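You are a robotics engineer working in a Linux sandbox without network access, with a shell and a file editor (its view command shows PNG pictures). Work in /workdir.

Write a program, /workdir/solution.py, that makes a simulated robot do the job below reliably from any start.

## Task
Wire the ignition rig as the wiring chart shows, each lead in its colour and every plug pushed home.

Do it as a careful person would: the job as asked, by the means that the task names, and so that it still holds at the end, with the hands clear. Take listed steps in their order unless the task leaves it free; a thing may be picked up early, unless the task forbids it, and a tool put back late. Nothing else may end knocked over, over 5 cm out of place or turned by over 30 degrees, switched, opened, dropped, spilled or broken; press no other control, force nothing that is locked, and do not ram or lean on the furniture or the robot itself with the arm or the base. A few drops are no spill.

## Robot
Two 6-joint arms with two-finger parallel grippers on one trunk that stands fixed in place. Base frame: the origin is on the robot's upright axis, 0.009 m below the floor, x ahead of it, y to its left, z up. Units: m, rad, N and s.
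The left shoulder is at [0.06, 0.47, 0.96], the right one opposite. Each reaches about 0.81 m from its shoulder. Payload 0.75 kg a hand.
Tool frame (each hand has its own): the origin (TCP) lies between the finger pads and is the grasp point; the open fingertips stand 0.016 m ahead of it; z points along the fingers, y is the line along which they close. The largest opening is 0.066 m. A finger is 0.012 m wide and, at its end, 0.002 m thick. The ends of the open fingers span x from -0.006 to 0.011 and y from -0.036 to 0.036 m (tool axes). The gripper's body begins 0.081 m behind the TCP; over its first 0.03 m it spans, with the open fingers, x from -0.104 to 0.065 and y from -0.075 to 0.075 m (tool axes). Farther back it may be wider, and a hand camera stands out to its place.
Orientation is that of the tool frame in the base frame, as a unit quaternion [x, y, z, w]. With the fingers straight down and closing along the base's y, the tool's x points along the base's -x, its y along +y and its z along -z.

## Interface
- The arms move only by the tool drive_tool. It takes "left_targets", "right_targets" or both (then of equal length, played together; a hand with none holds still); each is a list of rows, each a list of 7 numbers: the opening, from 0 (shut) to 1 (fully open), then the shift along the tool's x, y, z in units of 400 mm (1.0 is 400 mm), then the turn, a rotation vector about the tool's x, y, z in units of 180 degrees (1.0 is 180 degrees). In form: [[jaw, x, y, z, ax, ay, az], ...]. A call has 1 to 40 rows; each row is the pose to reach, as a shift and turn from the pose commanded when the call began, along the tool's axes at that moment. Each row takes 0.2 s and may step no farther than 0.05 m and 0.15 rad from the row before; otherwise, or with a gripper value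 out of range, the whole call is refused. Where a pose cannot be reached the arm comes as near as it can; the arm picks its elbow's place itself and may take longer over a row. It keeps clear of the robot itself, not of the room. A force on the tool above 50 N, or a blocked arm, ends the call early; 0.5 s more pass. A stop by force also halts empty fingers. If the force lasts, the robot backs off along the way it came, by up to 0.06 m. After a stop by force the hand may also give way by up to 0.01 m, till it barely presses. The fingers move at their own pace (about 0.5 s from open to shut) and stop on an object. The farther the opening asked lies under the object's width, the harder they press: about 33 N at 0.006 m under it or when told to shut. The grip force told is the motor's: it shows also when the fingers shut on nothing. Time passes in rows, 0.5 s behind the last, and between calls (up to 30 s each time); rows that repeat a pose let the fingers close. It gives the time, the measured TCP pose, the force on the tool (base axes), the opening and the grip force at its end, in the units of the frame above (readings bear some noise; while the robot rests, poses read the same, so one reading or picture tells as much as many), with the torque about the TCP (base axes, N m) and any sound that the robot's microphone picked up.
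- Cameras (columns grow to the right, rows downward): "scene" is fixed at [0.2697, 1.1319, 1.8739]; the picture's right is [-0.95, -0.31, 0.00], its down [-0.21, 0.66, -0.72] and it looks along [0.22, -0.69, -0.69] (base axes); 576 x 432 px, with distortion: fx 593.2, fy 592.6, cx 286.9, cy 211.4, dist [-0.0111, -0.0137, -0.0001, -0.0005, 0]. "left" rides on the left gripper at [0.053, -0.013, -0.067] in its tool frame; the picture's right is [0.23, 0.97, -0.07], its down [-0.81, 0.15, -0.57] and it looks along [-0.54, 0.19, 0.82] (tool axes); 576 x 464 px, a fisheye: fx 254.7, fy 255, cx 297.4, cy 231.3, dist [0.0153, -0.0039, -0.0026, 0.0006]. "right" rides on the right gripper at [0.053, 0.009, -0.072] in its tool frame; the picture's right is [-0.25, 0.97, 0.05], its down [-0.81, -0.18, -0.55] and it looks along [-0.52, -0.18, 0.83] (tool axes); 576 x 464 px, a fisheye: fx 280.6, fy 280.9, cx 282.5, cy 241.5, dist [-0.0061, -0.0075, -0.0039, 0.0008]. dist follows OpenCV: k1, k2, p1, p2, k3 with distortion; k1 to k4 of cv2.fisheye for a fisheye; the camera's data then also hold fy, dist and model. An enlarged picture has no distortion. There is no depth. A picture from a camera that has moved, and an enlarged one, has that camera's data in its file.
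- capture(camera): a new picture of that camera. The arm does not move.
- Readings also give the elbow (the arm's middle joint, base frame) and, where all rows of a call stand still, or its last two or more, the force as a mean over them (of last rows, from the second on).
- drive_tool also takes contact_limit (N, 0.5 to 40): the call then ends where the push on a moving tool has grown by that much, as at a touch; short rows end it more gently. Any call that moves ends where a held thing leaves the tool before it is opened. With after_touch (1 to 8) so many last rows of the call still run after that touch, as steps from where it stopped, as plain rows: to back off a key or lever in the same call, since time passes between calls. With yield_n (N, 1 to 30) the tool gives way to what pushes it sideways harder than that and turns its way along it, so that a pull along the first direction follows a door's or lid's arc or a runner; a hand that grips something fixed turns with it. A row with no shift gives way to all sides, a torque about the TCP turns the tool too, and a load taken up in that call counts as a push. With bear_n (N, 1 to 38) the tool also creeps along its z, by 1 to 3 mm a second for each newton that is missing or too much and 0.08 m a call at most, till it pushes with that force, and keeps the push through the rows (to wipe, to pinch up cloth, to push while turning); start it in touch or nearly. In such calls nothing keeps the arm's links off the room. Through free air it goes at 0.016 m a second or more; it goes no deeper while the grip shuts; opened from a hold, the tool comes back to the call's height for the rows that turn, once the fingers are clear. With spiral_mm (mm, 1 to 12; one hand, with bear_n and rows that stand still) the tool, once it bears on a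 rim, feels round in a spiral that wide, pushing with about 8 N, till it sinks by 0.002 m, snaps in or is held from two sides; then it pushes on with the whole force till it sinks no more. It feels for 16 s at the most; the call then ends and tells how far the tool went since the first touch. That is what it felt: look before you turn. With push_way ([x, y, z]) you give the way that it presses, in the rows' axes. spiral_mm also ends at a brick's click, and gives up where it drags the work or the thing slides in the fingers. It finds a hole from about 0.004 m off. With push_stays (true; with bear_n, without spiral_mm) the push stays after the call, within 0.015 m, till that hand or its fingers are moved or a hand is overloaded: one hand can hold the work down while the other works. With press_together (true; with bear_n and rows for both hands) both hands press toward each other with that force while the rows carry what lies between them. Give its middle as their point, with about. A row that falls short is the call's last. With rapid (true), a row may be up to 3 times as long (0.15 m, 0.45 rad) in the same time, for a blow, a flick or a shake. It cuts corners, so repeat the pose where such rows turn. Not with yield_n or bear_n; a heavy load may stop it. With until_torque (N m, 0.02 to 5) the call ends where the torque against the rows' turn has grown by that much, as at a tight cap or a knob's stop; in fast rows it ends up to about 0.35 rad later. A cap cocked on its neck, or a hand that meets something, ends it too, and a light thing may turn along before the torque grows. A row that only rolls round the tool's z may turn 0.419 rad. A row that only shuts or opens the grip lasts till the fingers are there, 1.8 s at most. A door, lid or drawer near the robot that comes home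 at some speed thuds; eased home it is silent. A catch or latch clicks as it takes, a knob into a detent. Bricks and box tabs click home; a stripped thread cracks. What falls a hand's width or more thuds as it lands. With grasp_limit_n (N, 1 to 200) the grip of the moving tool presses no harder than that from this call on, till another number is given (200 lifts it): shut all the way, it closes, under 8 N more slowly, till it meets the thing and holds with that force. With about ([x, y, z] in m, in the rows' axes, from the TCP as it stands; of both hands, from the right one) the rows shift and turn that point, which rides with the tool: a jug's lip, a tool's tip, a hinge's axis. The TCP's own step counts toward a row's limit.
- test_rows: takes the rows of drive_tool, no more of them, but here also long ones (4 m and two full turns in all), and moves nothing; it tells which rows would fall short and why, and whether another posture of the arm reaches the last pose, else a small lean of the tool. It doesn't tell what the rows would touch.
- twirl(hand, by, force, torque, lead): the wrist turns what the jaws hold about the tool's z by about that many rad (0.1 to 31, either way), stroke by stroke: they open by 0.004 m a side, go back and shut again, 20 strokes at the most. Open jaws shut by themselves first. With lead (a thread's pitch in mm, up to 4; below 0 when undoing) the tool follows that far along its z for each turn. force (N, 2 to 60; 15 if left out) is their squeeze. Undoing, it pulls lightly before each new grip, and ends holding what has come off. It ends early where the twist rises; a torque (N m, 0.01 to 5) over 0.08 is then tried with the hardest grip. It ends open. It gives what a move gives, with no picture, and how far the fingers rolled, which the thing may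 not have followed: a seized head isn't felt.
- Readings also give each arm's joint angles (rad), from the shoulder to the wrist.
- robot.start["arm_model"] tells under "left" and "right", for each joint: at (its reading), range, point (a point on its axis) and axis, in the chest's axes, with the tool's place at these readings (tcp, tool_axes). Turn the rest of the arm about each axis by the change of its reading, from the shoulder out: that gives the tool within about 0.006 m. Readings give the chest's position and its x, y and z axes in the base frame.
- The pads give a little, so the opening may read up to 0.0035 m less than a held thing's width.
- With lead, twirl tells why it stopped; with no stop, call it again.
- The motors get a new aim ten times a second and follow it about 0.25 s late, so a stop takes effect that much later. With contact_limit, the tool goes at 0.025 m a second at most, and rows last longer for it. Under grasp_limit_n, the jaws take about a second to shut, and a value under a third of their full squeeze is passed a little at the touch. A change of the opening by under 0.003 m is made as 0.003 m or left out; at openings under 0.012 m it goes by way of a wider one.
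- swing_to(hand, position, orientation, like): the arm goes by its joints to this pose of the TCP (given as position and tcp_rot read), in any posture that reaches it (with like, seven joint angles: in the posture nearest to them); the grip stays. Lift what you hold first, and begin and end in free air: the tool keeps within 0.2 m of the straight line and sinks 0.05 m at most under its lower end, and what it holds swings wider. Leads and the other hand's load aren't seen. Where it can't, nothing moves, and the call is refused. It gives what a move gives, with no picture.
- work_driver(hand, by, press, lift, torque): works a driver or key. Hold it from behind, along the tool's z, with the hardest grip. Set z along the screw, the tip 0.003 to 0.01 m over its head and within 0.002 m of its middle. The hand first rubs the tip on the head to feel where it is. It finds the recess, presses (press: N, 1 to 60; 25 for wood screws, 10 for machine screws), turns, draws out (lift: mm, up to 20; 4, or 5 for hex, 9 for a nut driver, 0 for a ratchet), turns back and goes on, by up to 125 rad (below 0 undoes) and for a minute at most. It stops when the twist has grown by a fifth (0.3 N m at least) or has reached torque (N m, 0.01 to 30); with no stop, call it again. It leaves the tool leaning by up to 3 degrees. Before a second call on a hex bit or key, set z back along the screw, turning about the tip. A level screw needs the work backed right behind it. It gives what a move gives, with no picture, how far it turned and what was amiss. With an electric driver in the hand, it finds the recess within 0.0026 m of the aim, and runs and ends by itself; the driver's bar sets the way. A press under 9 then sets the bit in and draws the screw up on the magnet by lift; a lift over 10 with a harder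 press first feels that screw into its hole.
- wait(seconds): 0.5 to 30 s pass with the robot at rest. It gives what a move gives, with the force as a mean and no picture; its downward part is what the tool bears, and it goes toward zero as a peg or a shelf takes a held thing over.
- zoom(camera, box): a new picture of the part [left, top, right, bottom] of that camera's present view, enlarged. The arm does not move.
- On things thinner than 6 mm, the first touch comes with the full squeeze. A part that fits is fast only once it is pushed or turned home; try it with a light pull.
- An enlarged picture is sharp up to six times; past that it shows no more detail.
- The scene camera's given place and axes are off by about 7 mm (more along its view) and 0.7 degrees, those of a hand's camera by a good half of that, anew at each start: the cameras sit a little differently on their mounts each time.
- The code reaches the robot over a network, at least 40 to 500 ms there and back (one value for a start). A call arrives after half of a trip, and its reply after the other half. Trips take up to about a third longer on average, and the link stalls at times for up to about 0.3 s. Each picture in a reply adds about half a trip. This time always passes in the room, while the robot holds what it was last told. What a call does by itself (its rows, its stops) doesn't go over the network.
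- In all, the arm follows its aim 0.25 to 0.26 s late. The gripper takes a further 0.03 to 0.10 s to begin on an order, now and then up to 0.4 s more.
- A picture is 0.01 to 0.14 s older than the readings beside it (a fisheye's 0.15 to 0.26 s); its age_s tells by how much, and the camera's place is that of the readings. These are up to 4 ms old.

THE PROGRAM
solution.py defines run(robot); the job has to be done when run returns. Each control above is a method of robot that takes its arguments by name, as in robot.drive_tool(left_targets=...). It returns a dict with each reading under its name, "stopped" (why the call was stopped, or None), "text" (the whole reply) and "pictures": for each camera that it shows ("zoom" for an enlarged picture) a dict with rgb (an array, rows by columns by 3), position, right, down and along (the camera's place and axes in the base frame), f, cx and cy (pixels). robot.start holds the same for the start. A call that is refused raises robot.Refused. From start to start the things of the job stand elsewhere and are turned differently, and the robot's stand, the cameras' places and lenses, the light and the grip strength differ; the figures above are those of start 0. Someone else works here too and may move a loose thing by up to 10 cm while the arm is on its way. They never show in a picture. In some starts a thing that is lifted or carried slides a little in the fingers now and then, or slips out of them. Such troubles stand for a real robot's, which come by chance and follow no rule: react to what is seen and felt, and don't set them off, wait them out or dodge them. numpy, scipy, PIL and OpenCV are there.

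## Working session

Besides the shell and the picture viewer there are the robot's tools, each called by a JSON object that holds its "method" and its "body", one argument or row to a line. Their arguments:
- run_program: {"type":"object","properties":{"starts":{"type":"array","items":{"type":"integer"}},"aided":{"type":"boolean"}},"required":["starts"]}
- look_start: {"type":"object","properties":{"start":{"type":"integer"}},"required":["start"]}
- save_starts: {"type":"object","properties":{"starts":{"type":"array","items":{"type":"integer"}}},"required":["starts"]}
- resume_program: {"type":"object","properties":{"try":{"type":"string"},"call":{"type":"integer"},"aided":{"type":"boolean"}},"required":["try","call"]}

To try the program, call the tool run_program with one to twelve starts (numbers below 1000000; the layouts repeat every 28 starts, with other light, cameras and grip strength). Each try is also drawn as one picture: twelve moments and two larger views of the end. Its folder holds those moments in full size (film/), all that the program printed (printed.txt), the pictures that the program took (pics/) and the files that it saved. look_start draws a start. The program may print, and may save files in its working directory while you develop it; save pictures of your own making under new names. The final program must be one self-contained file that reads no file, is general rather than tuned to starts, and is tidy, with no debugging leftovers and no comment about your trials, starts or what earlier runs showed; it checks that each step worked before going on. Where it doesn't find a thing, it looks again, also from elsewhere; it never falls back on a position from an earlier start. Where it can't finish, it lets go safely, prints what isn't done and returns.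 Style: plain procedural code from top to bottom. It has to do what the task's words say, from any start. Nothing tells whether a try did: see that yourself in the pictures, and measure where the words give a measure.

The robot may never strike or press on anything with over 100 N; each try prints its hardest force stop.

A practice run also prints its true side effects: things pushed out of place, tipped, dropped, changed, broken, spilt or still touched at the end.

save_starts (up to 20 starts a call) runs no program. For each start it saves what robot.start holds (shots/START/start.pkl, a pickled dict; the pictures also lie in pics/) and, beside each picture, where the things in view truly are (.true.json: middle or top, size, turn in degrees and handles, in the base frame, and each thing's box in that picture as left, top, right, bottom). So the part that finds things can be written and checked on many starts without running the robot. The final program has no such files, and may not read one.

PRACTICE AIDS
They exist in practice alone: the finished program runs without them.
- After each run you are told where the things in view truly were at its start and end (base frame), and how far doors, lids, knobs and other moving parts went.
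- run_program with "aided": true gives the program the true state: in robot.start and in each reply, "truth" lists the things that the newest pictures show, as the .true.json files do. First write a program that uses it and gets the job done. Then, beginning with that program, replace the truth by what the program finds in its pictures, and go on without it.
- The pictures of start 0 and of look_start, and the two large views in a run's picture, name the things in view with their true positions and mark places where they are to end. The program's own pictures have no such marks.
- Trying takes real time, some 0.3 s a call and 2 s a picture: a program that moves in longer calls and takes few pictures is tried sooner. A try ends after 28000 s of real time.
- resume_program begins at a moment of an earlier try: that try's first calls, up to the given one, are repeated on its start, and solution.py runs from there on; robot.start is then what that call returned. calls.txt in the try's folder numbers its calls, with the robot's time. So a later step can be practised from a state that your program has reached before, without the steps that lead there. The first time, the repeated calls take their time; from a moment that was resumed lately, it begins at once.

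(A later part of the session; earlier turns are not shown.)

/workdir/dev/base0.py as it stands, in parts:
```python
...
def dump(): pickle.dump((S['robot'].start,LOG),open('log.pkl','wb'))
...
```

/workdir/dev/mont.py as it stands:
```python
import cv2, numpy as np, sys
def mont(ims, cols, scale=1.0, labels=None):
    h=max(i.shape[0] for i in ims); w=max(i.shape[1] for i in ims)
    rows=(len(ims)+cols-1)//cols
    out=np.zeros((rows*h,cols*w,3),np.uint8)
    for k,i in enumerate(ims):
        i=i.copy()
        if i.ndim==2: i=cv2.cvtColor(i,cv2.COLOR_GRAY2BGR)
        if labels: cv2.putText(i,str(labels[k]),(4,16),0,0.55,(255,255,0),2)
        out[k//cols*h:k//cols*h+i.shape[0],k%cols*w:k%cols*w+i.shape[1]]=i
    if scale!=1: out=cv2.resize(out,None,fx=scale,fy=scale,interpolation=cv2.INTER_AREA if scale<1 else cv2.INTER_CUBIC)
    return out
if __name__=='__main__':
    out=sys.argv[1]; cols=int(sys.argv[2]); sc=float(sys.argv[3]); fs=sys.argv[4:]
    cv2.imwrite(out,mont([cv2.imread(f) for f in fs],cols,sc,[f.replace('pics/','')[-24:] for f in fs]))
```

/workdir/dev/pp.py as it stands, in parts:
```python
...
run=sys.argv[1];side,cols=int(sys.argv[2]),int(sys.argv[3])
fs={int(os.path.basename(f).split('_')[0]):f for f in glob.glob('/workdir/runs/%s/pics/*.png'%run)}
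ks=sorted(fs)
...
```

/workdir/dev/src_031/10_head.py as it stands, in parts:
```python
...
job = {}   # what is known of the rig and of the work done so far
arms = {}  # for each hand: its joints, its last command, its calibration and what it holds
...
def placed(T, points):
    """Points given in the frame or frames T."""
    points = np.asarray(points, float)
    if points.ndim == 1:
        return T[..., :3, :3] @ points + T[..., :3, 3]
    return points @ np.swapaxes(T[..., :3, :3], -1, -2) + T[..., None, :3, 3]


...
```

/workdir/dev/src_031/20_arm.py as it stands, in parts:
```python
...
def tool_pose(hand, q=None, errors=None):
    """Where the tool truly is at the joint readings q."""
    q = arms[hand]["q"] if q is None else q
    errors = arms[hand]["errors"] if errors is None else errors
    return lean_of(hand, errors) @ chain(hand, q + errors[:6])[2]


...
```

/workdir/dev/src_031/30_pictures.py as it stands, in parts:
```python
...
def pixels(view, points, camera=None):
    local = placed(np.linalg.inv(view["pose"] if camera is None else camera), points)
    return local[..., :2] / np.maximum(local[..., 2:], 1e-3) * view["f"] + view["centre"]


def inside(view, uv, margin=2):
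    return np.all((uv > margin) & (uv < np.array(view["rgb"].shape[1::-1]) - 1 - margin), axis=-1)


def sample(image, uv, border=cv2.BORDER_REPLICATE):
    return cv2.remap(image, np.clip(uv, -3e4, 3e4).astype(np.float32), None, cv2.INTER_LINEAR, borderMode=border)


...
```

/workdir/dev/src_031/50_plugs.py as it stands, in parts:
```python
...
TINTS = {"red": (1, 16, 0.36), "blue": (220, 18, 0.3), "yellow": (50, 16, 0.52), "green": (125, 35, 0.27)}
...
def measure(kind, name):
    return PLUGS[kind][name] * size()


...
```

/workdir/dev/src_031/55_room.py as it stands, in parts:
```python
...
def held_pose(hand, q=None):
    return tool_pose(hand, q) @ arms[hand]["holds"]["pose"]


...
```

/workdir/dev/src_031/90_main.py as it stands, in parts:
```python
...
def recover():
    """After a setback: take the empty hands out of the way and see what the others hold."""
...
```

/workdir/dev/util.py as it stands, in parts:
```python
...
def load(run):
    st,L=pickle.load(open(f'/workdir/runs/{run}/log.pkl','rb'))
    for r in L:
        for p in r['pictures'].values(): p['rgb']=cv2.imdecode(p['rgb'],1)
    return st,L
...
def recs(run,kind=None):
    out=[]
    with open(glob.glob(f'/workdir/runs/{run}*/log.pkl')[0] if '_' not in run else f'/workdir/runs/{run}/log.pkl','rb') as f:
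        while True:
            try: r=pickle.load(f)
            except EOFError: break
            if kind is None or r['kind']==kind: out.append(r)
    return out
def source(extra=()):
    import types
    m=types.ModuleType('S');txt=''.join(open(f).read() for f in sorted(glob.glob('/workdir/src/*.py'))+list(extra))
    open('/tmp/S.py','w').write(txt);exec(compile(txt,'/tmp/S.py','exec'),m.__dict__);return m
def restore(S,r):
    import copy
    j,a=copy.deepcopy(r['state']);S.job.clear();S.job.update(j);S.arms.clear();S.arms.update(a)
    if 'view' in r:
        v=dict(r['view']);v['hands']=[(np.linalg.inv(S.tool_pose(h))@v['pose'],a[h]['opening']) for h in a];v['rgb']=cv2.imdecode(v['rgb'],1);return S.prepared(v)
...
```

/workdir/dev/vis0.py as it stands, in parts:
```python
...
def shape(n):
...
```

View /workdir/v/views.png

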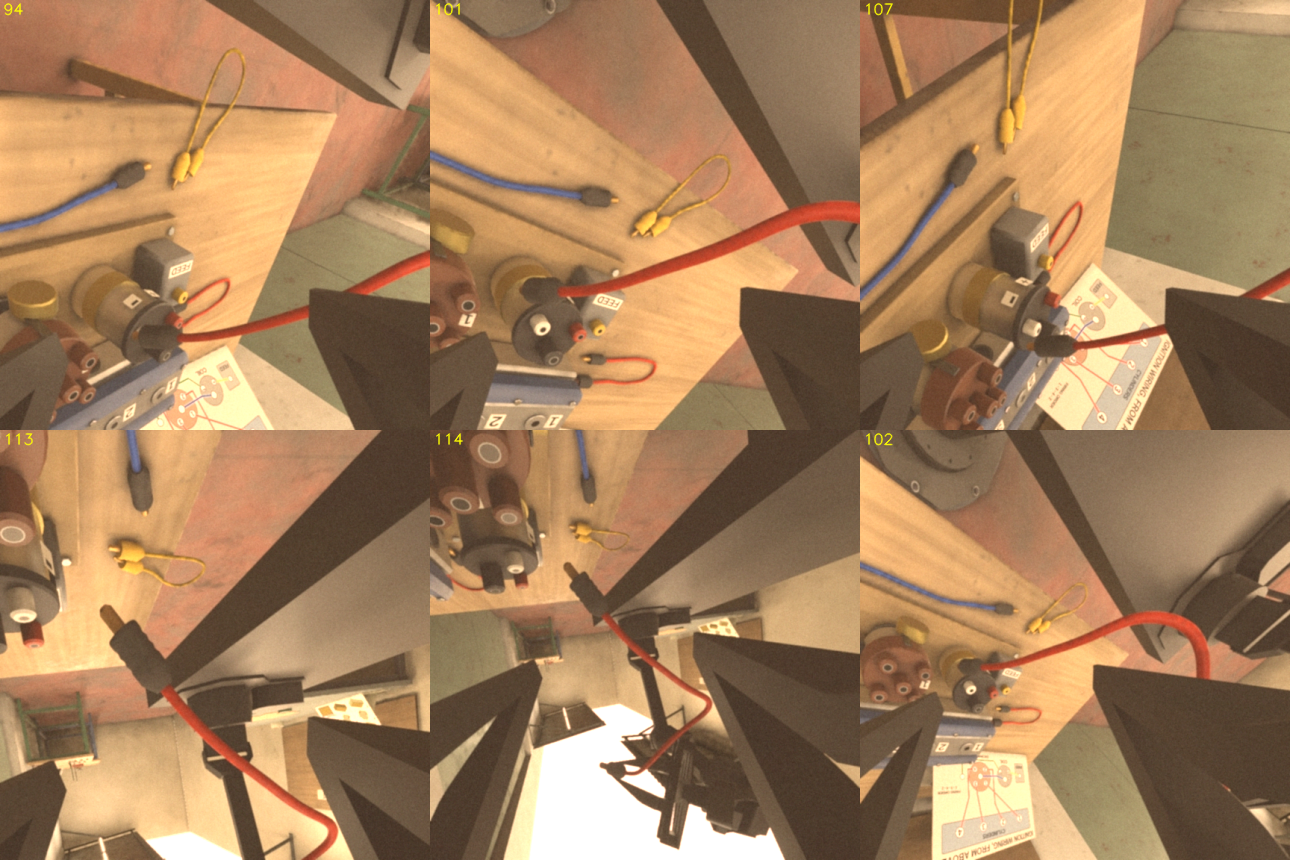

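```bash
cd /workdir; cat src/60_setup.py; cat dev/util.py; python3 - <<'E'
import cv2,numpy as np,glob
im=cv2.imread(glob.glob('runs/031_start1020/pics/113_*.png')[0]);s=im.shape[1]/430
p=im[int(210*s):int(222*s),int(130*s):int(142*s),::-1].reshape(-1,3).mean(0);print(im.shape,p,1-p.min()/p.max())
E
ls shots | wc -l; ls runs | wc -l
```

```text
# ---------------------------------------------------------------- getting ready

def gaze(hand, eye, target, back):
    """The tool pose whose camera stands at eye and sees the target past the fingertips."""
    R = axes(np.asarray(target) - eye, back) @ about(1, 0.2)
    return pose(R, eye - R @ mount_of(hand)[:3, 3])


def rest_posture(hand):
    return joints_for(hand, pose(axes(-UP, [-1, 0, 0]), [0.33, 0.42 * SIDE[hand], 1.1]))


def begin(robot):
    """Take over both arms from where they start."""
    start = robot.start
    job.clear()
    job.update(robot=robot, rig=np.array([0.55, 0, 0.74, 0, 1]), plugged=[], loose=set(), sightings=[], sockets=[],
               lying=[], tried=[], jams=[], leads=np.zeros((0, 3)), setbacks=0, chance=np.random.default_rng(0),
               heard="", twist=0.0,
               doubt=np.diag(np.concatenate([RIG_SPREAD, ERROR_SPREAD, ERROR_SPREAD]) ** 2))
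    for hand in HANDS:
        model, lens = start["arm_model"][hand], start["pictures"][hand]
        arms[hand] = dict(shoulder=np.round(np.add(start["chest position"], model["point"][1]), 3), lens=lens,
                          range=np.array(model["range"])[JOINTS], errors=np.zeros(14), trim=np.zeros((2, 6)),
                          jaw=JAW_SPAN, holds=None)
    take_readings(start)
    for hand in HANDS:
        arms[hand]["mount"] = np.linalg.inv(tool_pose(hand)) @ given_pose(arms[hand]["lens"])
    for hand in HANDS:
        swing(hand, rest_posture(hand))


def find_rig():
    """Look over the bench, from several places if need be, until the rig is recognised."""
    for hand, eye in (("left", (0.33, 0.1, 1.17)), ("right", (0.33, -0.1, 1.17)), ("left", (0.42, 0.25, 1.2)),
                      ("right", (0.42, -0.25, 1.2))):
        target = np.array([0.52, eye[1] / 3, 0.85])
        move({OTHER[hand]: rest_posture(OTHER[hand])})
        move_to(hand, gaze(hand, np.array(eye), target, [-1, 0, 0]))
        view = look(hand, target, 1.0)
        job["rig"] = job["spotted"] = spot_rig(view)
        if calibrate(view):
            return
    raise Trouble("the rig was not found")


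def calibrate_arm(hand):
    """Look at the rig with the wrist turned in many ways."""
    s = SIDE[hand]
    move({OTHER[hand]: rest_posture(OTHER[hand])})
    good = 0
    for x, y, z, back in ((0.3, 0.05, 1.08, 2.2), (0.22, 0.15, 1.02, 3.3), (0.32, 0.3, 1.05, 3.2),
                          (0.45, 0.33, 1.1, 1.6), (0.53, 0.2, 1.12, 0.9), (0.45, 0.1, 1.14, 0.4),
                          (0.4, 0.1, 1.12, 2.0), (0.36, 0.1, 1.1, 4.0), (0.27, 0.2, 1.12, 2.6),
                          (0.4, 0.25, 1.15, 2.4), (0.25, 0.0, 1.1, 3.0), (0.48, 0.25, 1.15, 1.3)):
        target = on_rig([-0.09, 0.02 * s, 0.1])
        T = gaze(hand, np.array([x, y * s + target[1] / 2, z]), target, heading(back * s))
        if good < 8 and ease_of(hand, joints_for(hand, T)) > 0:
            move_to(hand, T)
            good += calibrate(look(hand, target, 0.75))
    if good < 4:
        raise Trouble("the %s arm could not be calibrated" % hand)


def follow_rig(hand):
    """See that the rig is where it was, and take its new place if it has been moved."""
    target, before = on_rig([-0.07, 0, 0.1]), job["rig"]
    for bearing in (0, -0.8, 0.6):
        watch(hand, target, 0.16, 0.32, heading(bearing * SIDE[hand]))
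        view = look(hand, target, 0.85)
        spread = camera_spread(view) + spread_of(view["pose"], (0.015, 0.015, 0), (0, 0, 0.05))
        found = []
        for guess in (before, np.append(spot_rig(view)[:4], size())):
            job["rig"], located = guess, dict(view)
            count = len(locate(located, spread))
            seen = view["pose"] @ np.linalg.inv(located["pose"]) @ rig_frame()
            found.append((count, np.array([*seen[:2, 3], bench(), np.arctan2(seen[1, 0], seen[0, 0]), size()])))
        count, now = found[found[1][0] > found[0][0] + 2]
        job["rig"] = now if count > 7 and length((now - before) * [1, 1, 0, 0.15, 0]) > 0.018 else before
        if count > 7:
            return
    raise Trouble("the rig is not seen")


import sys,pickle,cv2,numpy as np,glob
sys.path.insert(0,'/workdir/dev')
from mont import mont
def load(run):
    st,L=pickle.load(open(f'/workdir/runs/{run}/log.pkl','rb'))
    for r in L:
        for p in r['pictures'].values(): p['rgb']=cv2.imdecode(p['rgb'],1)
    return st,L
def save(name,im): cv2.imwrite(f'/workdir/v/{name}.png',im[...,::-1] if im.ndim==3 else im)
def recs(run,kind=None):
    out=[]
    with open(glob.glob(f'/workdir/runs/{run}*/log.pkl')[0] if '_' not in run else f'/workdir/runs/{run}/log.pkl','rb') as f:
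        while True:
            try: r=pickle.load(f)
            except EOFError: break
            if kind is None or r['kind']==kind: out.append(r)
    return out
def source(extra=()):
    import types
    m=types.ModuleType('S');txt=''.join(open(f).read() for f in sorted(glob.glob('/workdir/src/*.py'))+list(extra))
    open('/tmp/S.py','w').write(txt);exec(compile(txt,'/tmp/S.py','exec'),m.__dict__);return m
def restore(S,r):
    import copy
    j,a=copy.deepcopy(r['state']);S.job.clear();S.job.update(j);S.arms.clear();S.arms.update(a)
    if 'view' in r:
        v=dict(r['view']);v['hands']=[(np.linalg.inv(S.tool_pose(h))@v['pose'],a[h]['opening']) for h in a];v['rgb']=cv2.imdecode(v['rgb'],1);return S.prepared(v)
np.set_printoptions(precision=4,suppress=True,linewidth=200)
def draw(S,v,plugs,gain=1.2):
    im=np.clip(v['rgb']*gain,0,255).astype(np.uint8)
    for p in plugs:
        _,uv,_=S.plug_outline(v,p['kind'],p['pose'],.0012)
        for u in uv: cv2.circle(im,tuple(np.rint(u*8).astype(int)),6,(0,255,255),-1,cv2.LINE_AA,3)
        if len(uv): cv2.putText(im,'%s %s %.2f'%(p.get('colour',''),p['kind'][0],p['fit']),tuple((uv.mean(0)+[10,-10]).astype(int)),0,.5,(255,255,255),1,cv2.LINE_AA)
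    return im
(576, 576, 3) [73.54296875 58.96875    44.13671875] 0.39985127742072557
36
105
```

```bash
cd /workdir; python3 - <<'E'
import cv2,numpy as np,glob
ims=[]
for s in (1020,1021,1029,1018,1016,1035):
    row=[cv2.resize(cv2.imread('runs/031_start%d/pics/000_%s.png'%(s,h)),(288,232),interpolation=cv2.INTER_AREA) for h in('left','right')]
    cv2.putText(row[0],str(s),(3,14),0,.5,(0,255,255),1);ims.append(np.hstack(row))
cv2.imwrite('v/casts.png',np.vstack([np.hstack(ims[i:i+2]) for i in(0,2,4)]))
E
```

```text
(no output)
```

View /workdir/v/casts.png

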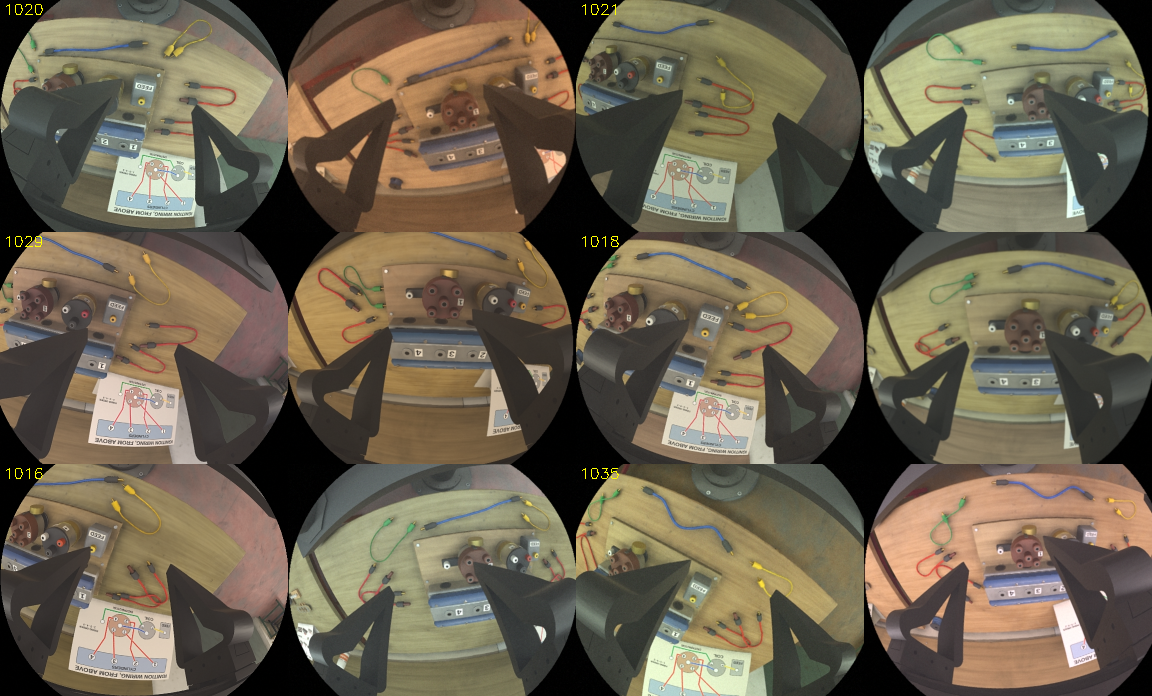

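```bash
cd /workdir; cat runs/031_start1020/pics/000_right.json | head -c 700; echo; cat runs/031_start1020/pics/113_zoom.json | head -c 700; echo; cat src/10_head.py | sed -n 1,116p
```

```text
{"position": [0.2908, -0.0878, 1.1051], "right": [0.2161, 0.9676, -0.1308], "down": [0.8139, -0.1045, 0.5715], "along": [0.5394, -0.2299, -0.8101], "f": 267.5, "cx": 280.5, "cy": 232.4, "fy": 267.7, "dist": [0.0012, -0.0157, -0.0008, 0.002], "model": "fisheye", "age_s": 0.237}
{"position": [0.4436, -0.2233, 0.9742], "right": [-0.927, -0.3362, 0.1664], "down": [0.1863, -0.0279, 0.982], "along": [-0.3255, 0.9414, 0.0885], "f": 471.1, "cx": 202.5, "cy": 507.6, "age_s": 0.232}
"""Wire the ignition rig as its chart shows.

The rig is found with the hand cameras and serves as the target on which both arms are calibrated.
Each lead is lifted by one plug, the other hand takes the plug that hangs down, and both plugs are
then steered into their sockets by sight and pushed home.
"""
import cv2
import numpy as np
from scipy.spatial.transform import Rotation

HANDS = ("left", "right")
OTHER = {"left": "right", "right": "left"}
SIDE = {"left": 1.0, "right": -1.0}
UP = np.array([0.0, 0.0, 1.0])
TURNS = np.radians(np.arange(0, 360, 7.5))

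job = {}   # what is known of the rig and of the work done so far
arms = {}  # for each hand: its joints, its last command, its calibration and what it holds


class Trouble(Exception):
    """A step did not work."""


class Caught(Trouble):
    """Something has held an arm back."""


# ---------------------------------------------------------------- geometry

def unit(v):
    v = np.asarray(v, float)
    return v / np.maximum(np.linalg.norm(v, axis=-1, keepdims=True), 1e-12)


def length(v):
    return np.linalg.norm(v, axis=-1)


def dot(a, b):
    return np.sum(a * b, axis=-1)


def angle_between(a, b):
    return np.arccos(np.clip(dot(unit(a), unit(b)), -1, 1))


def about(axis, angle):
    """Rotation matrices about x, y or z (0, 1 or 2)."""
    angle = np.asarray(angle, float)
    i, j = (axis + 1) % 3, (axis + 2) % 3
    R = np.zeros(angle.shape + (3, 3))
    R[..., axis, axis] = 1
    R[..., i, i] = R[..., j, j] = np.cos(angle)
    R[..., j, i] = np.sin(angle)
    R[..., i, j] = -np.sin(angle)
    return R


def rotation(vector):
    return Rotation.from_rotvec(vector).as_matrix()


def turn_of(R):
    return Rotation.from_matrix(R).as_rotvec()


def axes(z, x):
    """Rotation matrices with this z axis and the x axis as near to x as it can be."""
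    z = unit(z)
    y = unit(np.cross(z, x))
    return np.stack(np.broadcast_arrays(np.cross(y, z), y, z), axis=-1)


def pose(R, p):
    T = np.zeros(np.broadcast_shapes(np.shape(R)[:-2], np.shape(p)[:-1]) + (4, 4))
    T[..., :3, :3] = R
    T[..., :3, 3] = p
    T[..., 3, 3] = 1
    return T


def shifted(T, by):
    return pose(T[..., :3, :3], T[..., :3, 3] + by)


def nudged(T, d):
    """The pose T moved by the shift d[:3] and the turn d[3:] in its own axes."""
    return T @ pose(rotation(d[..., 3:]), d[..., :3])


def gap(A, B):
    """The nudge that takes pose A to pose B."""
    D = np.linalg.inv(A) @ B
    turn = turn_of(D[..., :3, :3].reshape(-1, 3, 3)).reshape(D.shape[:-2] + (3,))
    return np.concatenate([D[..., :3, 3], turn], axis=-1)


def placed(T, points):
    """Points given in the frame or frames T."""
    points = np.asarray(points, float)
    if points.ndim == 1:
        return T[..., :3, :3] @ points + T[..., :3, 3]
    return points @ np.swapaxes(T[..., :3, :3], -1, -2) + T[..., None, :3, 3]


def heading(angle):
    return about(2, angle)[..., 0]


def slopes(function, x, step):
    """A function's value and its derivatives by each part of x."""
    value = function(x)
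    return value, np.stack([(function(x + d) - value) / step for d in np.eye(len(x)) * step], axis=-1)
```

```bash
cd /workdir/dev; cat > t50.py <<'E'
# finger colour against plug colours, per run and camera
from util import *
from multiprocessing import Pool
S=source()
def one(run):
    out=[]
    for r in recs(run,'view'):
        try: v=restore(S,r)
        except Exception as e: continue
        h=v['hand'];tool=S.tool_pose(h);o=S.arms[h]['opening']
        pts=np.array([(0.0025,s*(o/2+0.002),z) for s in(1,-1) for z in np.linspace(-.015,0.008,8)])
        uv=S.pixels(v,S.placed(tool,pts));uv=uv[S.inside(v,uv)]
        d=dict(run=run,n=r['n'],hand=h,who=r['who'][0],mean=v['smooth'].mean((0,1)))
        if len(uv)>4 and not S.arms[h]['holds']: d['finger']=np.median(S.sample(cv2.blur(v['smooth'],(5,5)),uv[None])[0],axis=0)
        H=S.arms[h]['holds']
        if H and not H['by_pin'] and r['who'][0]=='check_hold' and 'push_home' not in r['who']:
            k=H['kind'];T=S.held_pose(h)
            uv=S.pixels(v,S.placed(T,-S.UP*np.linspace(S.measure(k,'pin')+.005,S.measure(k,'length')-.008,7)[:,None]))
            d['plug']=np.median(S.sample(v['smooth'],uv[None])[0],axis=0);d['pc']=S.job['colour'] if k=='bullet' else 'black'
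            uv=S.pixels(v,S.placed(T,-S.UP*(S.measure(k,'length')+np.linspace(.003,.007,7))[:,None]))
            if S.inside(v,uv).all(): d['lead']=np.median(S.sample(v['smooth'],uv[None])[0],axis=0);d['lc']=S.job['colour']
        out.append(d)
    return out
runs=[p.split('/')[-2] for p in sorted(glob.glob('/workdir/runs/02[2-6]_*/log.pkl')+glob.glob('/workdir/runs/030_*/log.pkl'))]
with Pool(4) as p: R=sum(p.map(one,runs),[])
pickle.dump(R,open('cols.pkl','wb'));print(len(runs),len(R))
E
nproc; time python3 t50.py; python3 - <<'E'
import pickle,numpy as np
np.set_printoptions(precision=2,suppress=True,linewidth=200)
R=pickle.load(open('/workdir/dev/cols.pkl','rb'))
ch=lambda c:np.log(np.array(c)[...,[0,2]]/np.array(c)[...,[1]])
for run in sorted({r['run'] for r in R})[-14:]:
  for h in('left','right'):
    A=[r for r in R if r['run']==run and r['hand']==h]
    F=np.array([r['finger'] for r in A if 'finger' in r]);P=np.array([r['plug'] for r in A if r.get('pc')=='black'])
    if len(F) and len(P): print(run,h[0],np.median(F,0).round(),'finger',np.median(ch(F),0),'+-',np.subtract(*np.percentile(ch(F),[95,5],axis=0))/2,'plug',np.median(ch(P),0),'+-',np.subtract(*np.percentile(ch(P),[95,5],axis=0))/2)
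E
```

```text
2multiprocessing.pool.RemoteTraceback: 
"""
Traceback (most recent call last):
  File "/workdir/dev/t50.py", line 16, in one
    if H and not H['by_pin'] and r['who'][0]=='check_hold' and 'push_home' not in r['who']:
                 ~^^^^^^^^^^
KeyError: 'by_pin'
"""

The above exception was the direct cause of the following exception:

Traceback (most recent call last):
  File "/workdir/dev/t50.py", line 25, in <module>
    with Pool(4) as p: R=sum(p.map(one,runs),[])
                             ~~~~~^^^^^^^^^^
KeyError: 'by_pin'

real	3m54.645s
user	7m28.833s
sys	0m6.157s
Traceback (most recent call last):
  File "<stdin>", line 3, in <module>
FileNotFoundError: [Errno 2] No such file or directory: '/workdir/dev/cols.pkl'
```

```bash
cd /workdir/dev; sed -i "s/not H\['by_pin'\]/not S.is_by_pin(H['kind'],H['pose'])/; s/Pool(4)/Pool(2)/; s/^S=source()/S=source();S.prepared=lambda v:dict(v,smooth=cv2.GaussianBlur(v['rgb'],(0,0),.7).astype(np.float32));cv2.setNumThreads(1)/" t50.py; time python3 t50.py; cat > t51.py <<'E'
import pickle,numpy as np
np.set_printoptions(precision=2,suppress=True,linewidth=200)
R=pickle.load(open('/workdir/dev/cols.pkl','rb'))
ch=lambda c:np.log(np.array(c)[...,[0,2]]/np.array(c)[...,[1]])
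for run in sorted({r['run'] for r in R})[-14:]:
  for h in('left','right'):
    A=[r for r in R if r['run']==run and r['hand']==h]
    F=np.array([r['finger'] for r in A if 'finger' in r]);P=np.array([r['plug'] for r in A if r.get('pc')=='black'])
    if len(F) and len(P): print(run,h[0],np.median(F,0).round(),'finger',np.median(ch(F),0),'+-',np.subtract(*np.percentile(ch(F),[95,5],axis=0))/2,'plug',np.median(ch(P),0),'+-',np.subtract(*np.percentile(ch(P),[95,5],axis=0))/2)
E
python3 t51.py
```

```text
63 17025
026_start193 l [57. 64. 61.] finger [-0.1  -0.03] +- [0.02 0.03] plug [-0.14 -0.01] +- [0.02 0.01]
026_start193 r [52. 54. 48.] finger [-0.05 -0.12] +- [0.03 0.04] plug [-0.07 -0.11] +- [0.02 0.03]
026_start195 l [59. 55. 53.] finger [ 0.08 -0.02] +- [0.03 0.04] plug [0.05 0.  ] +- [0.02 0.02]
026_start195 r [62. 60. 59.] finger [ 0.05 -0.01] +- [0.03 0.03] plug [0.03 0.01] +- [0.02 0.02]
030_start196 l [69. 70. 68.] finger [ 0.   -0.01] +- [0.04 0.08] plug [-0.03  0.04] +- [0.02 0.02]
030_start196 r [74. 71. 68.] finger [ 0.04 -0.05] +- [0.04 0.06] plug [ 0.02 -0.04] +- [0.03 0.04]
030_start197 l [59. 57. 53.] finger [ 0.05 -0.07] +- [0.02 0.03] plug [ 0.   -0.04] +- [0.03 0.01]
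030_start197 r [63. 61. 58.] finger [ 0.03 -0.07] +- [0.04 0.04] plug [ 0.02 -0.04] +- [0.03 0.02]
030_start198 l [64. 67. 67.] finger [-0.05  0.  ] +- [0.03 0.04] plug [-0.07  0.02] +- [0.01 0.01]
030_start198 r [55. 50. 46.] finger [ 0.09 -0.09] +- [0.04 0.04] plug [ 0.07 -0.09] +- [0.02 0.02]
030_start199 l [50. 51. 42.] finger [-0.03 -0.19] +- [0.03 0.05] plug [-0.06 -0.16] +- [0.03 0.02]
030_start199 r [50. 51. 46.] finger [-0.04 -0.11] +- [0.02 0.03] plug [-0.06 -0.07] +- [0.04 0.02]
030_start200 l [56. 60. 57.] finger [-0.07 -0.05] +- [0.03 0.04] plug [-0.1  -0.02] +- [0.02 0.02]
030_start200 r [60. 63. 58.] finger [-0.05 -0.09] +- [0.04 0.05] plug [-0.08 -0.08] +- [0.02 0.01]
030_start201 l [52. 50. 49.] finger [ 0.05 -0.  ] +- [0.04 0.04] plug [0.02 0.01] +- [0.01 0.02]
030_start201 r [62. 56. 53.] finger [ 0.09 -0.05] +- [0.04 0.04] plug [ 0.08 -0.02] +- [0.02 0.02]
030_start202 l [69. 68. 63.] finger [ 0.01 -0.07] +- [0.05 0.06] plug [-0.04 -0.04] +- [0.03 0.02]
030_start202 r [64. 64. 58.] finger [ 0.01 -0.09] +- [0.05 0.05] plug [-0.02 -0.07] +- [0.03 0.04]
030_start203 l [69. 57. 51.] finger [ 0.19 -0.09] +- [0.04 0.04] plug [ 0.15 -0.04] +- [0.03 0.01]
030_start203 r [79. 67. 61.] finger [ 0.16 -0.09] +- [0.05 0.05] plug [ 0.12 -0.06] +- [0.02 0.03]
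030_start213 l [61. 60. 60.] finger [ 0.01 -0.02] +- [0.1  0.05] plug [-0.03  0.02] +- [0.02 0.02]
030_start213 r [64. 63. 62.] finger [ 0.01 -0.01] +- [0.04 0.03] plug [-0.    0.01] +- [0.03 0.02]
030_start218 l [68. 70. 66.] finger [-0.04 -0.05] +- [0.03 0.05] plug [-0.07 -0.02] +- [0.02 0.02]
030_start218 r [61. 61. 56.] finger [-0.01 -0.08] +- [0.04 0.05] plug [-0.05 -0.06] +- [0.02 0.01]
030_start220 l [59. 58. 58.] finger [ 0.01 -0.02] +- [0.03 0.03] plug [-0.03  0.02] +- [0.02 0.02]
030_start220 r [61. 60. 58.] finger [ 0.01 -0.02] +- [0.02 0.03] plug [-0.   -0.02] +- [0.03 0.02]
030_start222 l [64. 62. 55.] finger [ 0.04 -0.1 ] +- [0.02 0.03] plug [-0.01 -0.06] +- [0.03 0.02]
030_start222 r [50. 52. 48.] finger [-0.02 -0.06] +- [0.03 0.03] plug [-0.03 -0.04] +- [0.03 0.04]
real	1m52.085s
user	3m29.821s
sys	0m4.012s
```

```bash
cd /workdir/dev; cat > t52.py <<'E'
from util import *
import json
S=source();np.set_printoptions(precision=2)
R=pickle.load(open('cols.pkl','rb'))
G={}
for run in sorted({r['run'] for r in R}):
  for h in('left','right'):
    F=np.array([r['finger'] for r in R if r['run']==run and r['hand']==h and 'finger' in r])
    if len(F): G[run,h]=np.median(F/F.mean(1,keepdims=True),0)
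A=np.array(list(G.values()));print('typical',np.median(A,0),A.min(0),A.max(0))
def hsv(c): return cv2.cvtColor((np.array(c)[None]/255).astype(np.float32),cv2.COLOR_RGB2HSV)[0]
for key,ck,names in(('plug','pc',('black','yellow','green')),('lead','lc',('red','blue','yellow','green'))):
  for name in names:
    X=[r for r in R if r.get(ck)==name and (r['run'],r['hand']) in G]
    for lab,C in(('raw',[r[key] for r in X]),('bal',[r[key]/G[r['run'],r['hand']] for r in X])):
        H=hsv(C);m=S.TINTS.get(name,(0,))[0];H[:,0]=(H[:,0]-m+180)%360-180+m
        print(key,name,lab,len(X),'hue',np.percentile(H[:,0],[2,10,50,90,98]).round(),'sat',np.percentile(H[:,1],[2,10,50,90,98]),'val',np.percentile(H[:,2],[2,50,98]))
print(S.TINTS)
E
python3 t52.py; grep -n "has_tint\|HSV\|\"rgb\"\|\"smooth\"" ../src/40_rig.py ../src/55_room.py ../src/20_arm.py
```

```text
typical [1.02 1.01 0.96] [0.93 0.96 0.87] [1.16 1.07 1.05]
plug black raw 2581 hue [-171. -150.   48.  146.  174.] sat [0.01 0.03 0.06 0.12 0.15] val [0.18 0.24 0.41]
plug black bal 2581 hue [-174. -164. -147.   18.  171.] sat [0.01 0.02 0.05 0.08 0.11] val [0.17 0.23 0.41]
plug yellow raw 530 hue [32. 35. 41. 51. 58.] sat [0.36 0.44 0.54 0.67 0.72] val [0.27 0.46 0.96]
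plug yellow bal 530 hue [34. 37. 43. 49. 52.] sat [0.33 0.41 0.51 0.65 0.7 ] val [0.27 0.45 0.94]
plug green raw 499 hue [ 98. 110. 125. 136. 141.] sat [0.15 0.22 0.34 0.47 0.51] val [0.21 0.36 0.79]
plug green bal 499 hue [121. 126. 133. 141. 145.] sat [0.16 0.21 0.35 0.47 0.5 ] val [0.21 0.36 0.79]
lead red raw 1309 hue [-26.  -7.   3.  10.  16.] sat [0.09 0.26 0.42 0.55 0.62] val [0.2  0.35 0.63]
lead red bal 1309 hue [-27. -11.  -3.   6.   8.] sat [0.08 0.23 0.4  0.52 0.6 ] val [0.2  0.35 0.59]
lead blue raw 477 hue [193. 212. 221. 229. 241.] sat [0.07 0.21 0.36 0.49 0.54] val [0.2  0.32 0.52]
lead blue bal 477 hue [212. 219. 223. 227. 228.] sat [0.09 0.26 0.4  0.51 0.58] val [0.21 0.34 0.54]
lead yellow raw 530 hue [32. 37. 43. 51. 58.] sat [0.27 0.37 0.51 0.64 0.69] val [0.26 0.41 0.7 ]
lead yellow bal 530 hue [37. 40. 44. 48. 50.] sat [0.26 0.34 0.48 0.61 0.65] val [0.24 0.39 0.65]
lead green raw 499 hue [102. 114. 129. 142. 151.] sat [0.13 0.19 0.3  0.43 0.5 ] val [0.21 0.3  0.49]
lead green bal 499 hue [129. 133. 139. 147. 155.] sat [0.13 0.19 0.3  0.44 0.5 ] val [0.2  0.3  0.49]
{'red': (1, 16, 0.36), 'blue': (220, 18, 0.3), 'yellow': (50, 16, 0.52), 'green': (125, 35, 0.27)}
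../src/40_rig.py:156:    colour = sample(view["smooth"], pixels(view, np.dstack([X, Y, X * 0 + bench() + 0.105])), cv2.BORDER_CONSTANT)
```

```bash
cd /workdir; python3 - <<'E'
for s in (1021,1029,1018):
    L=[l.split() for l in open('runs/031_start%d/calls.txt'%s)]
    st=''.join({'zoom':'z','wait':'W','drive_tool':'d','swing_to':'s'}.get(l[3],'?') for l in L)
    import re
    print(s,len(L))
    # recover() begins with a wait that follows a zoom and is followed by a move
    print([(L[m.start()][0],L[m.start()][1],st[max(0,m.start()-12):m.start()+2]) for m in re.finditer('zW+d',st[:1500])][:14])
E
```

```text
1021 3959
[('115', '258.6', 'ddddddzWzWzWzW'), ('164', '402.2', 'zdWzzzzWzWzWzW'), ('283', '641.7', 'dzWzddzWzWzWzW'), ('321', '712.8', 'zdddddzWzWzWzW'), ('668', '1469.5', 'zzWzddzWzWzWzW'), ('695', '1527.8', 'zWzdddzWzWzWzW'), ('872', '1927.7', 'zddzddzddzddzW'), ('943', '2108.9', 'zddzddzddzddzW'), ('1019', '2331.8', 'zddzddzddzddzW'), ('1094', '2546.2', 'ddzddzdddzddzW'), ('1164', '2710.5', 'zddzddzddzddzW'), ('1236', '2910.1', 'zddzddzddzddzW'), ('1308', '3114.1', 'zddzddzddzddzW'), ('1382', '3320.2', 'dzdddzddzdddzW')]
1029 1077
[('177', '435.0', 'WzddddzWzWzWzW'), ('208', '521.9', 'zWzdddzWzWzWzW'), ('593', '1365.7', 'ddddddddddddzW'), ('605', '1408.3', 'zWddddddddddzW'), ('617', '1454.1', 'zWddddddddddzW'), ('628', '1498.3', 'dzWdddddddddzW'), ('639', '1542.9', 'dzWdddddddddzW')]
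1018 930
[('560', '1310.0', 'zWzWzdzWzWzWzW')]
```

```bash
cd /workdir; cat > dev/pq.py <<'E'
# pq.py side cols count RUN:n,n ... : the last `count` pictures up to each call n
import sys,glob,cv2,numpy as np,os
side,cols,count=map(int,sys.argv[1:4]);ims=[]
for a in sys.argv[4:]:
    run,ns=a.split(':')
    fs={int(os.path.basename(f).split('_')[0]):f for f in glob.glob('/workdir/runs/%s/pics/*.png'%run)}
    for n in map(int,ns.split(',')):
      for k in [k for k in sorted(fs) if k<=n][-count:]:
        im=cv2.imread(fs[k]);s=side/max(im.shape[:2]);im=cv2.resize(im,None,fx=s,fy=s,interpolation=cv2.INTER_AREA)
        c=np.zeros((side,side,3),np.uint8);c[:im.shape[0],:im.shape[1]]=np.clip(im*1.3,0,255)[:side,:side]
        cv2.putText(c,'%s %d'%(run[9:],k),(3,14),0,.45,(0,255,255),1,cv2.LINE_AA);ims.append(c)
while len(ims)%cols: ims.append(ims[0]*0)
cv2.imwrite('/workdir/v/views.png',np.vstack([np.hstack(ims[i:i+cols]) for i in range(0,len(ims),cols)]))
E
python3 dev/pq.py 165 8 8 031_start1021:115,164,283,321,668,695 031_start1029:177,208
```

```text
(no output)
```

View /workdir/v/views.png

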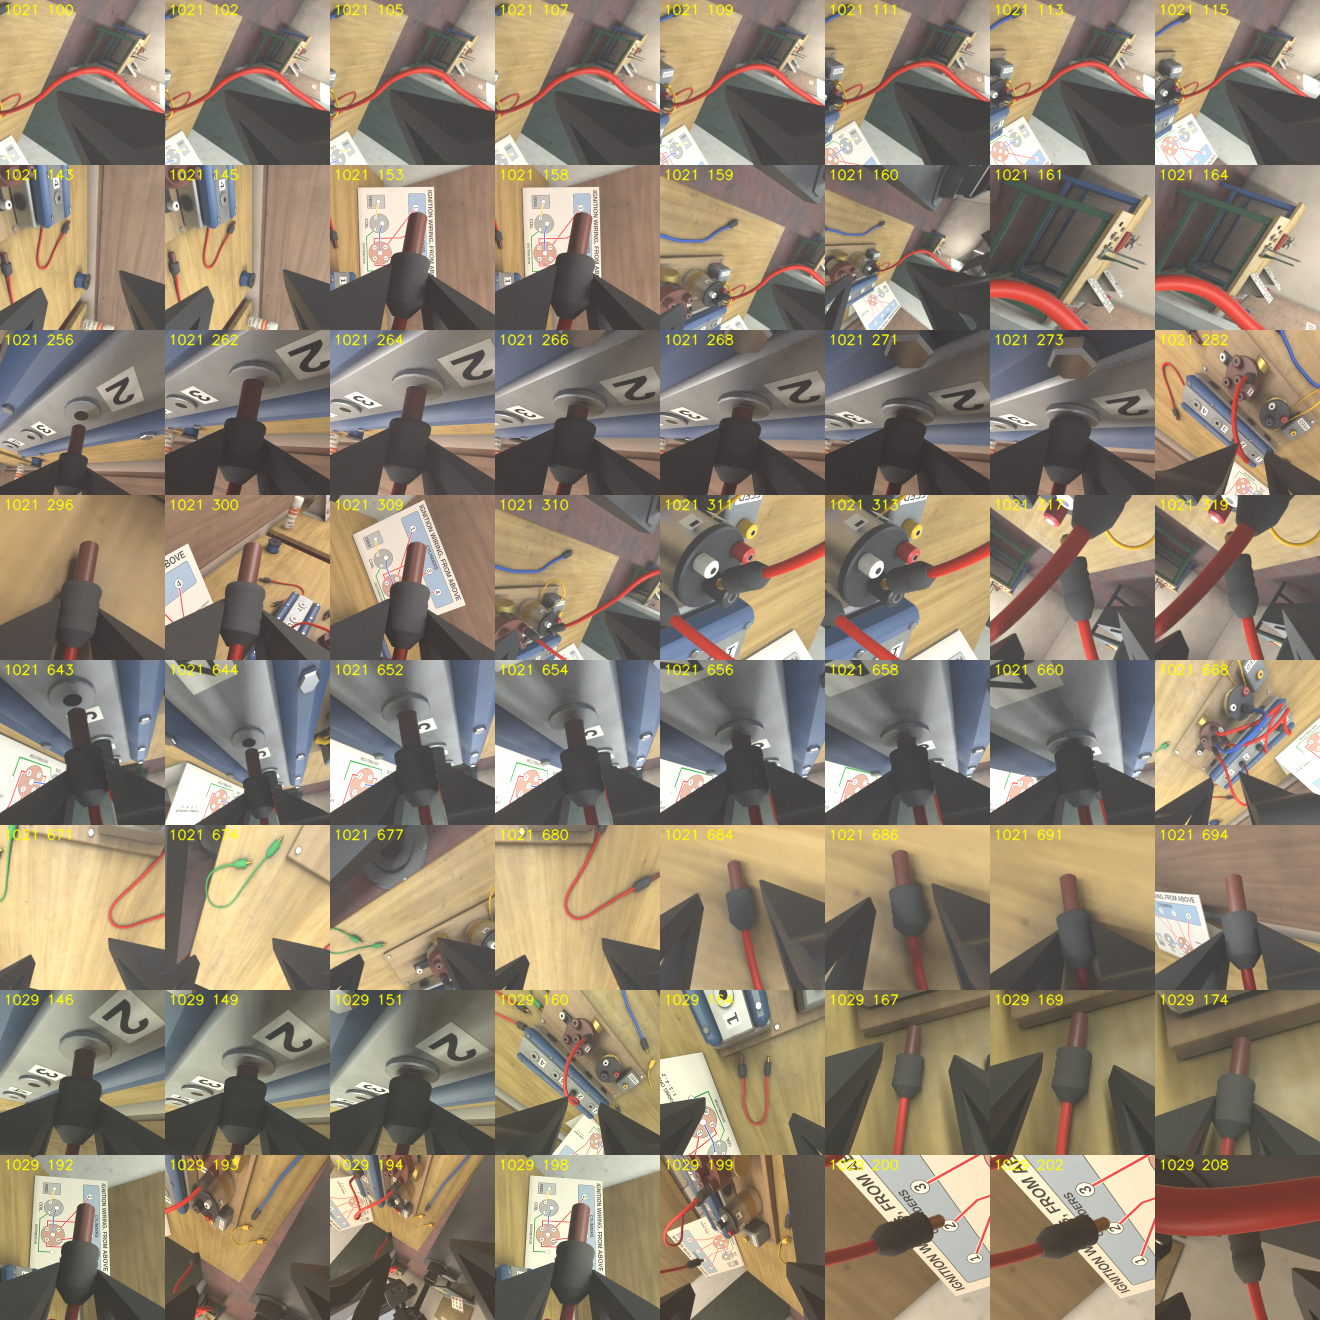

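```bash
cd /workdir; python3 - <<'E'
s=open('dev/pq.py').read()
s=s.replace("    for n in map","    zs=[int(l.split()[0]) for l in open('/workdir/runs/%s/calls.txt'%run) if l.split()[3]=='zoom'];fs=dict(zip(zs,[fs[k] for k in sorted(fs) if k]))\n    for n in map")
open('dev/pq.py','w').write(s)
E
python3 dev/pq.py 145 9 9 031_start1021:108,158,279,317,662,691 031_start1029:173,204 031_start1018:556
```

```text
(no output)
```

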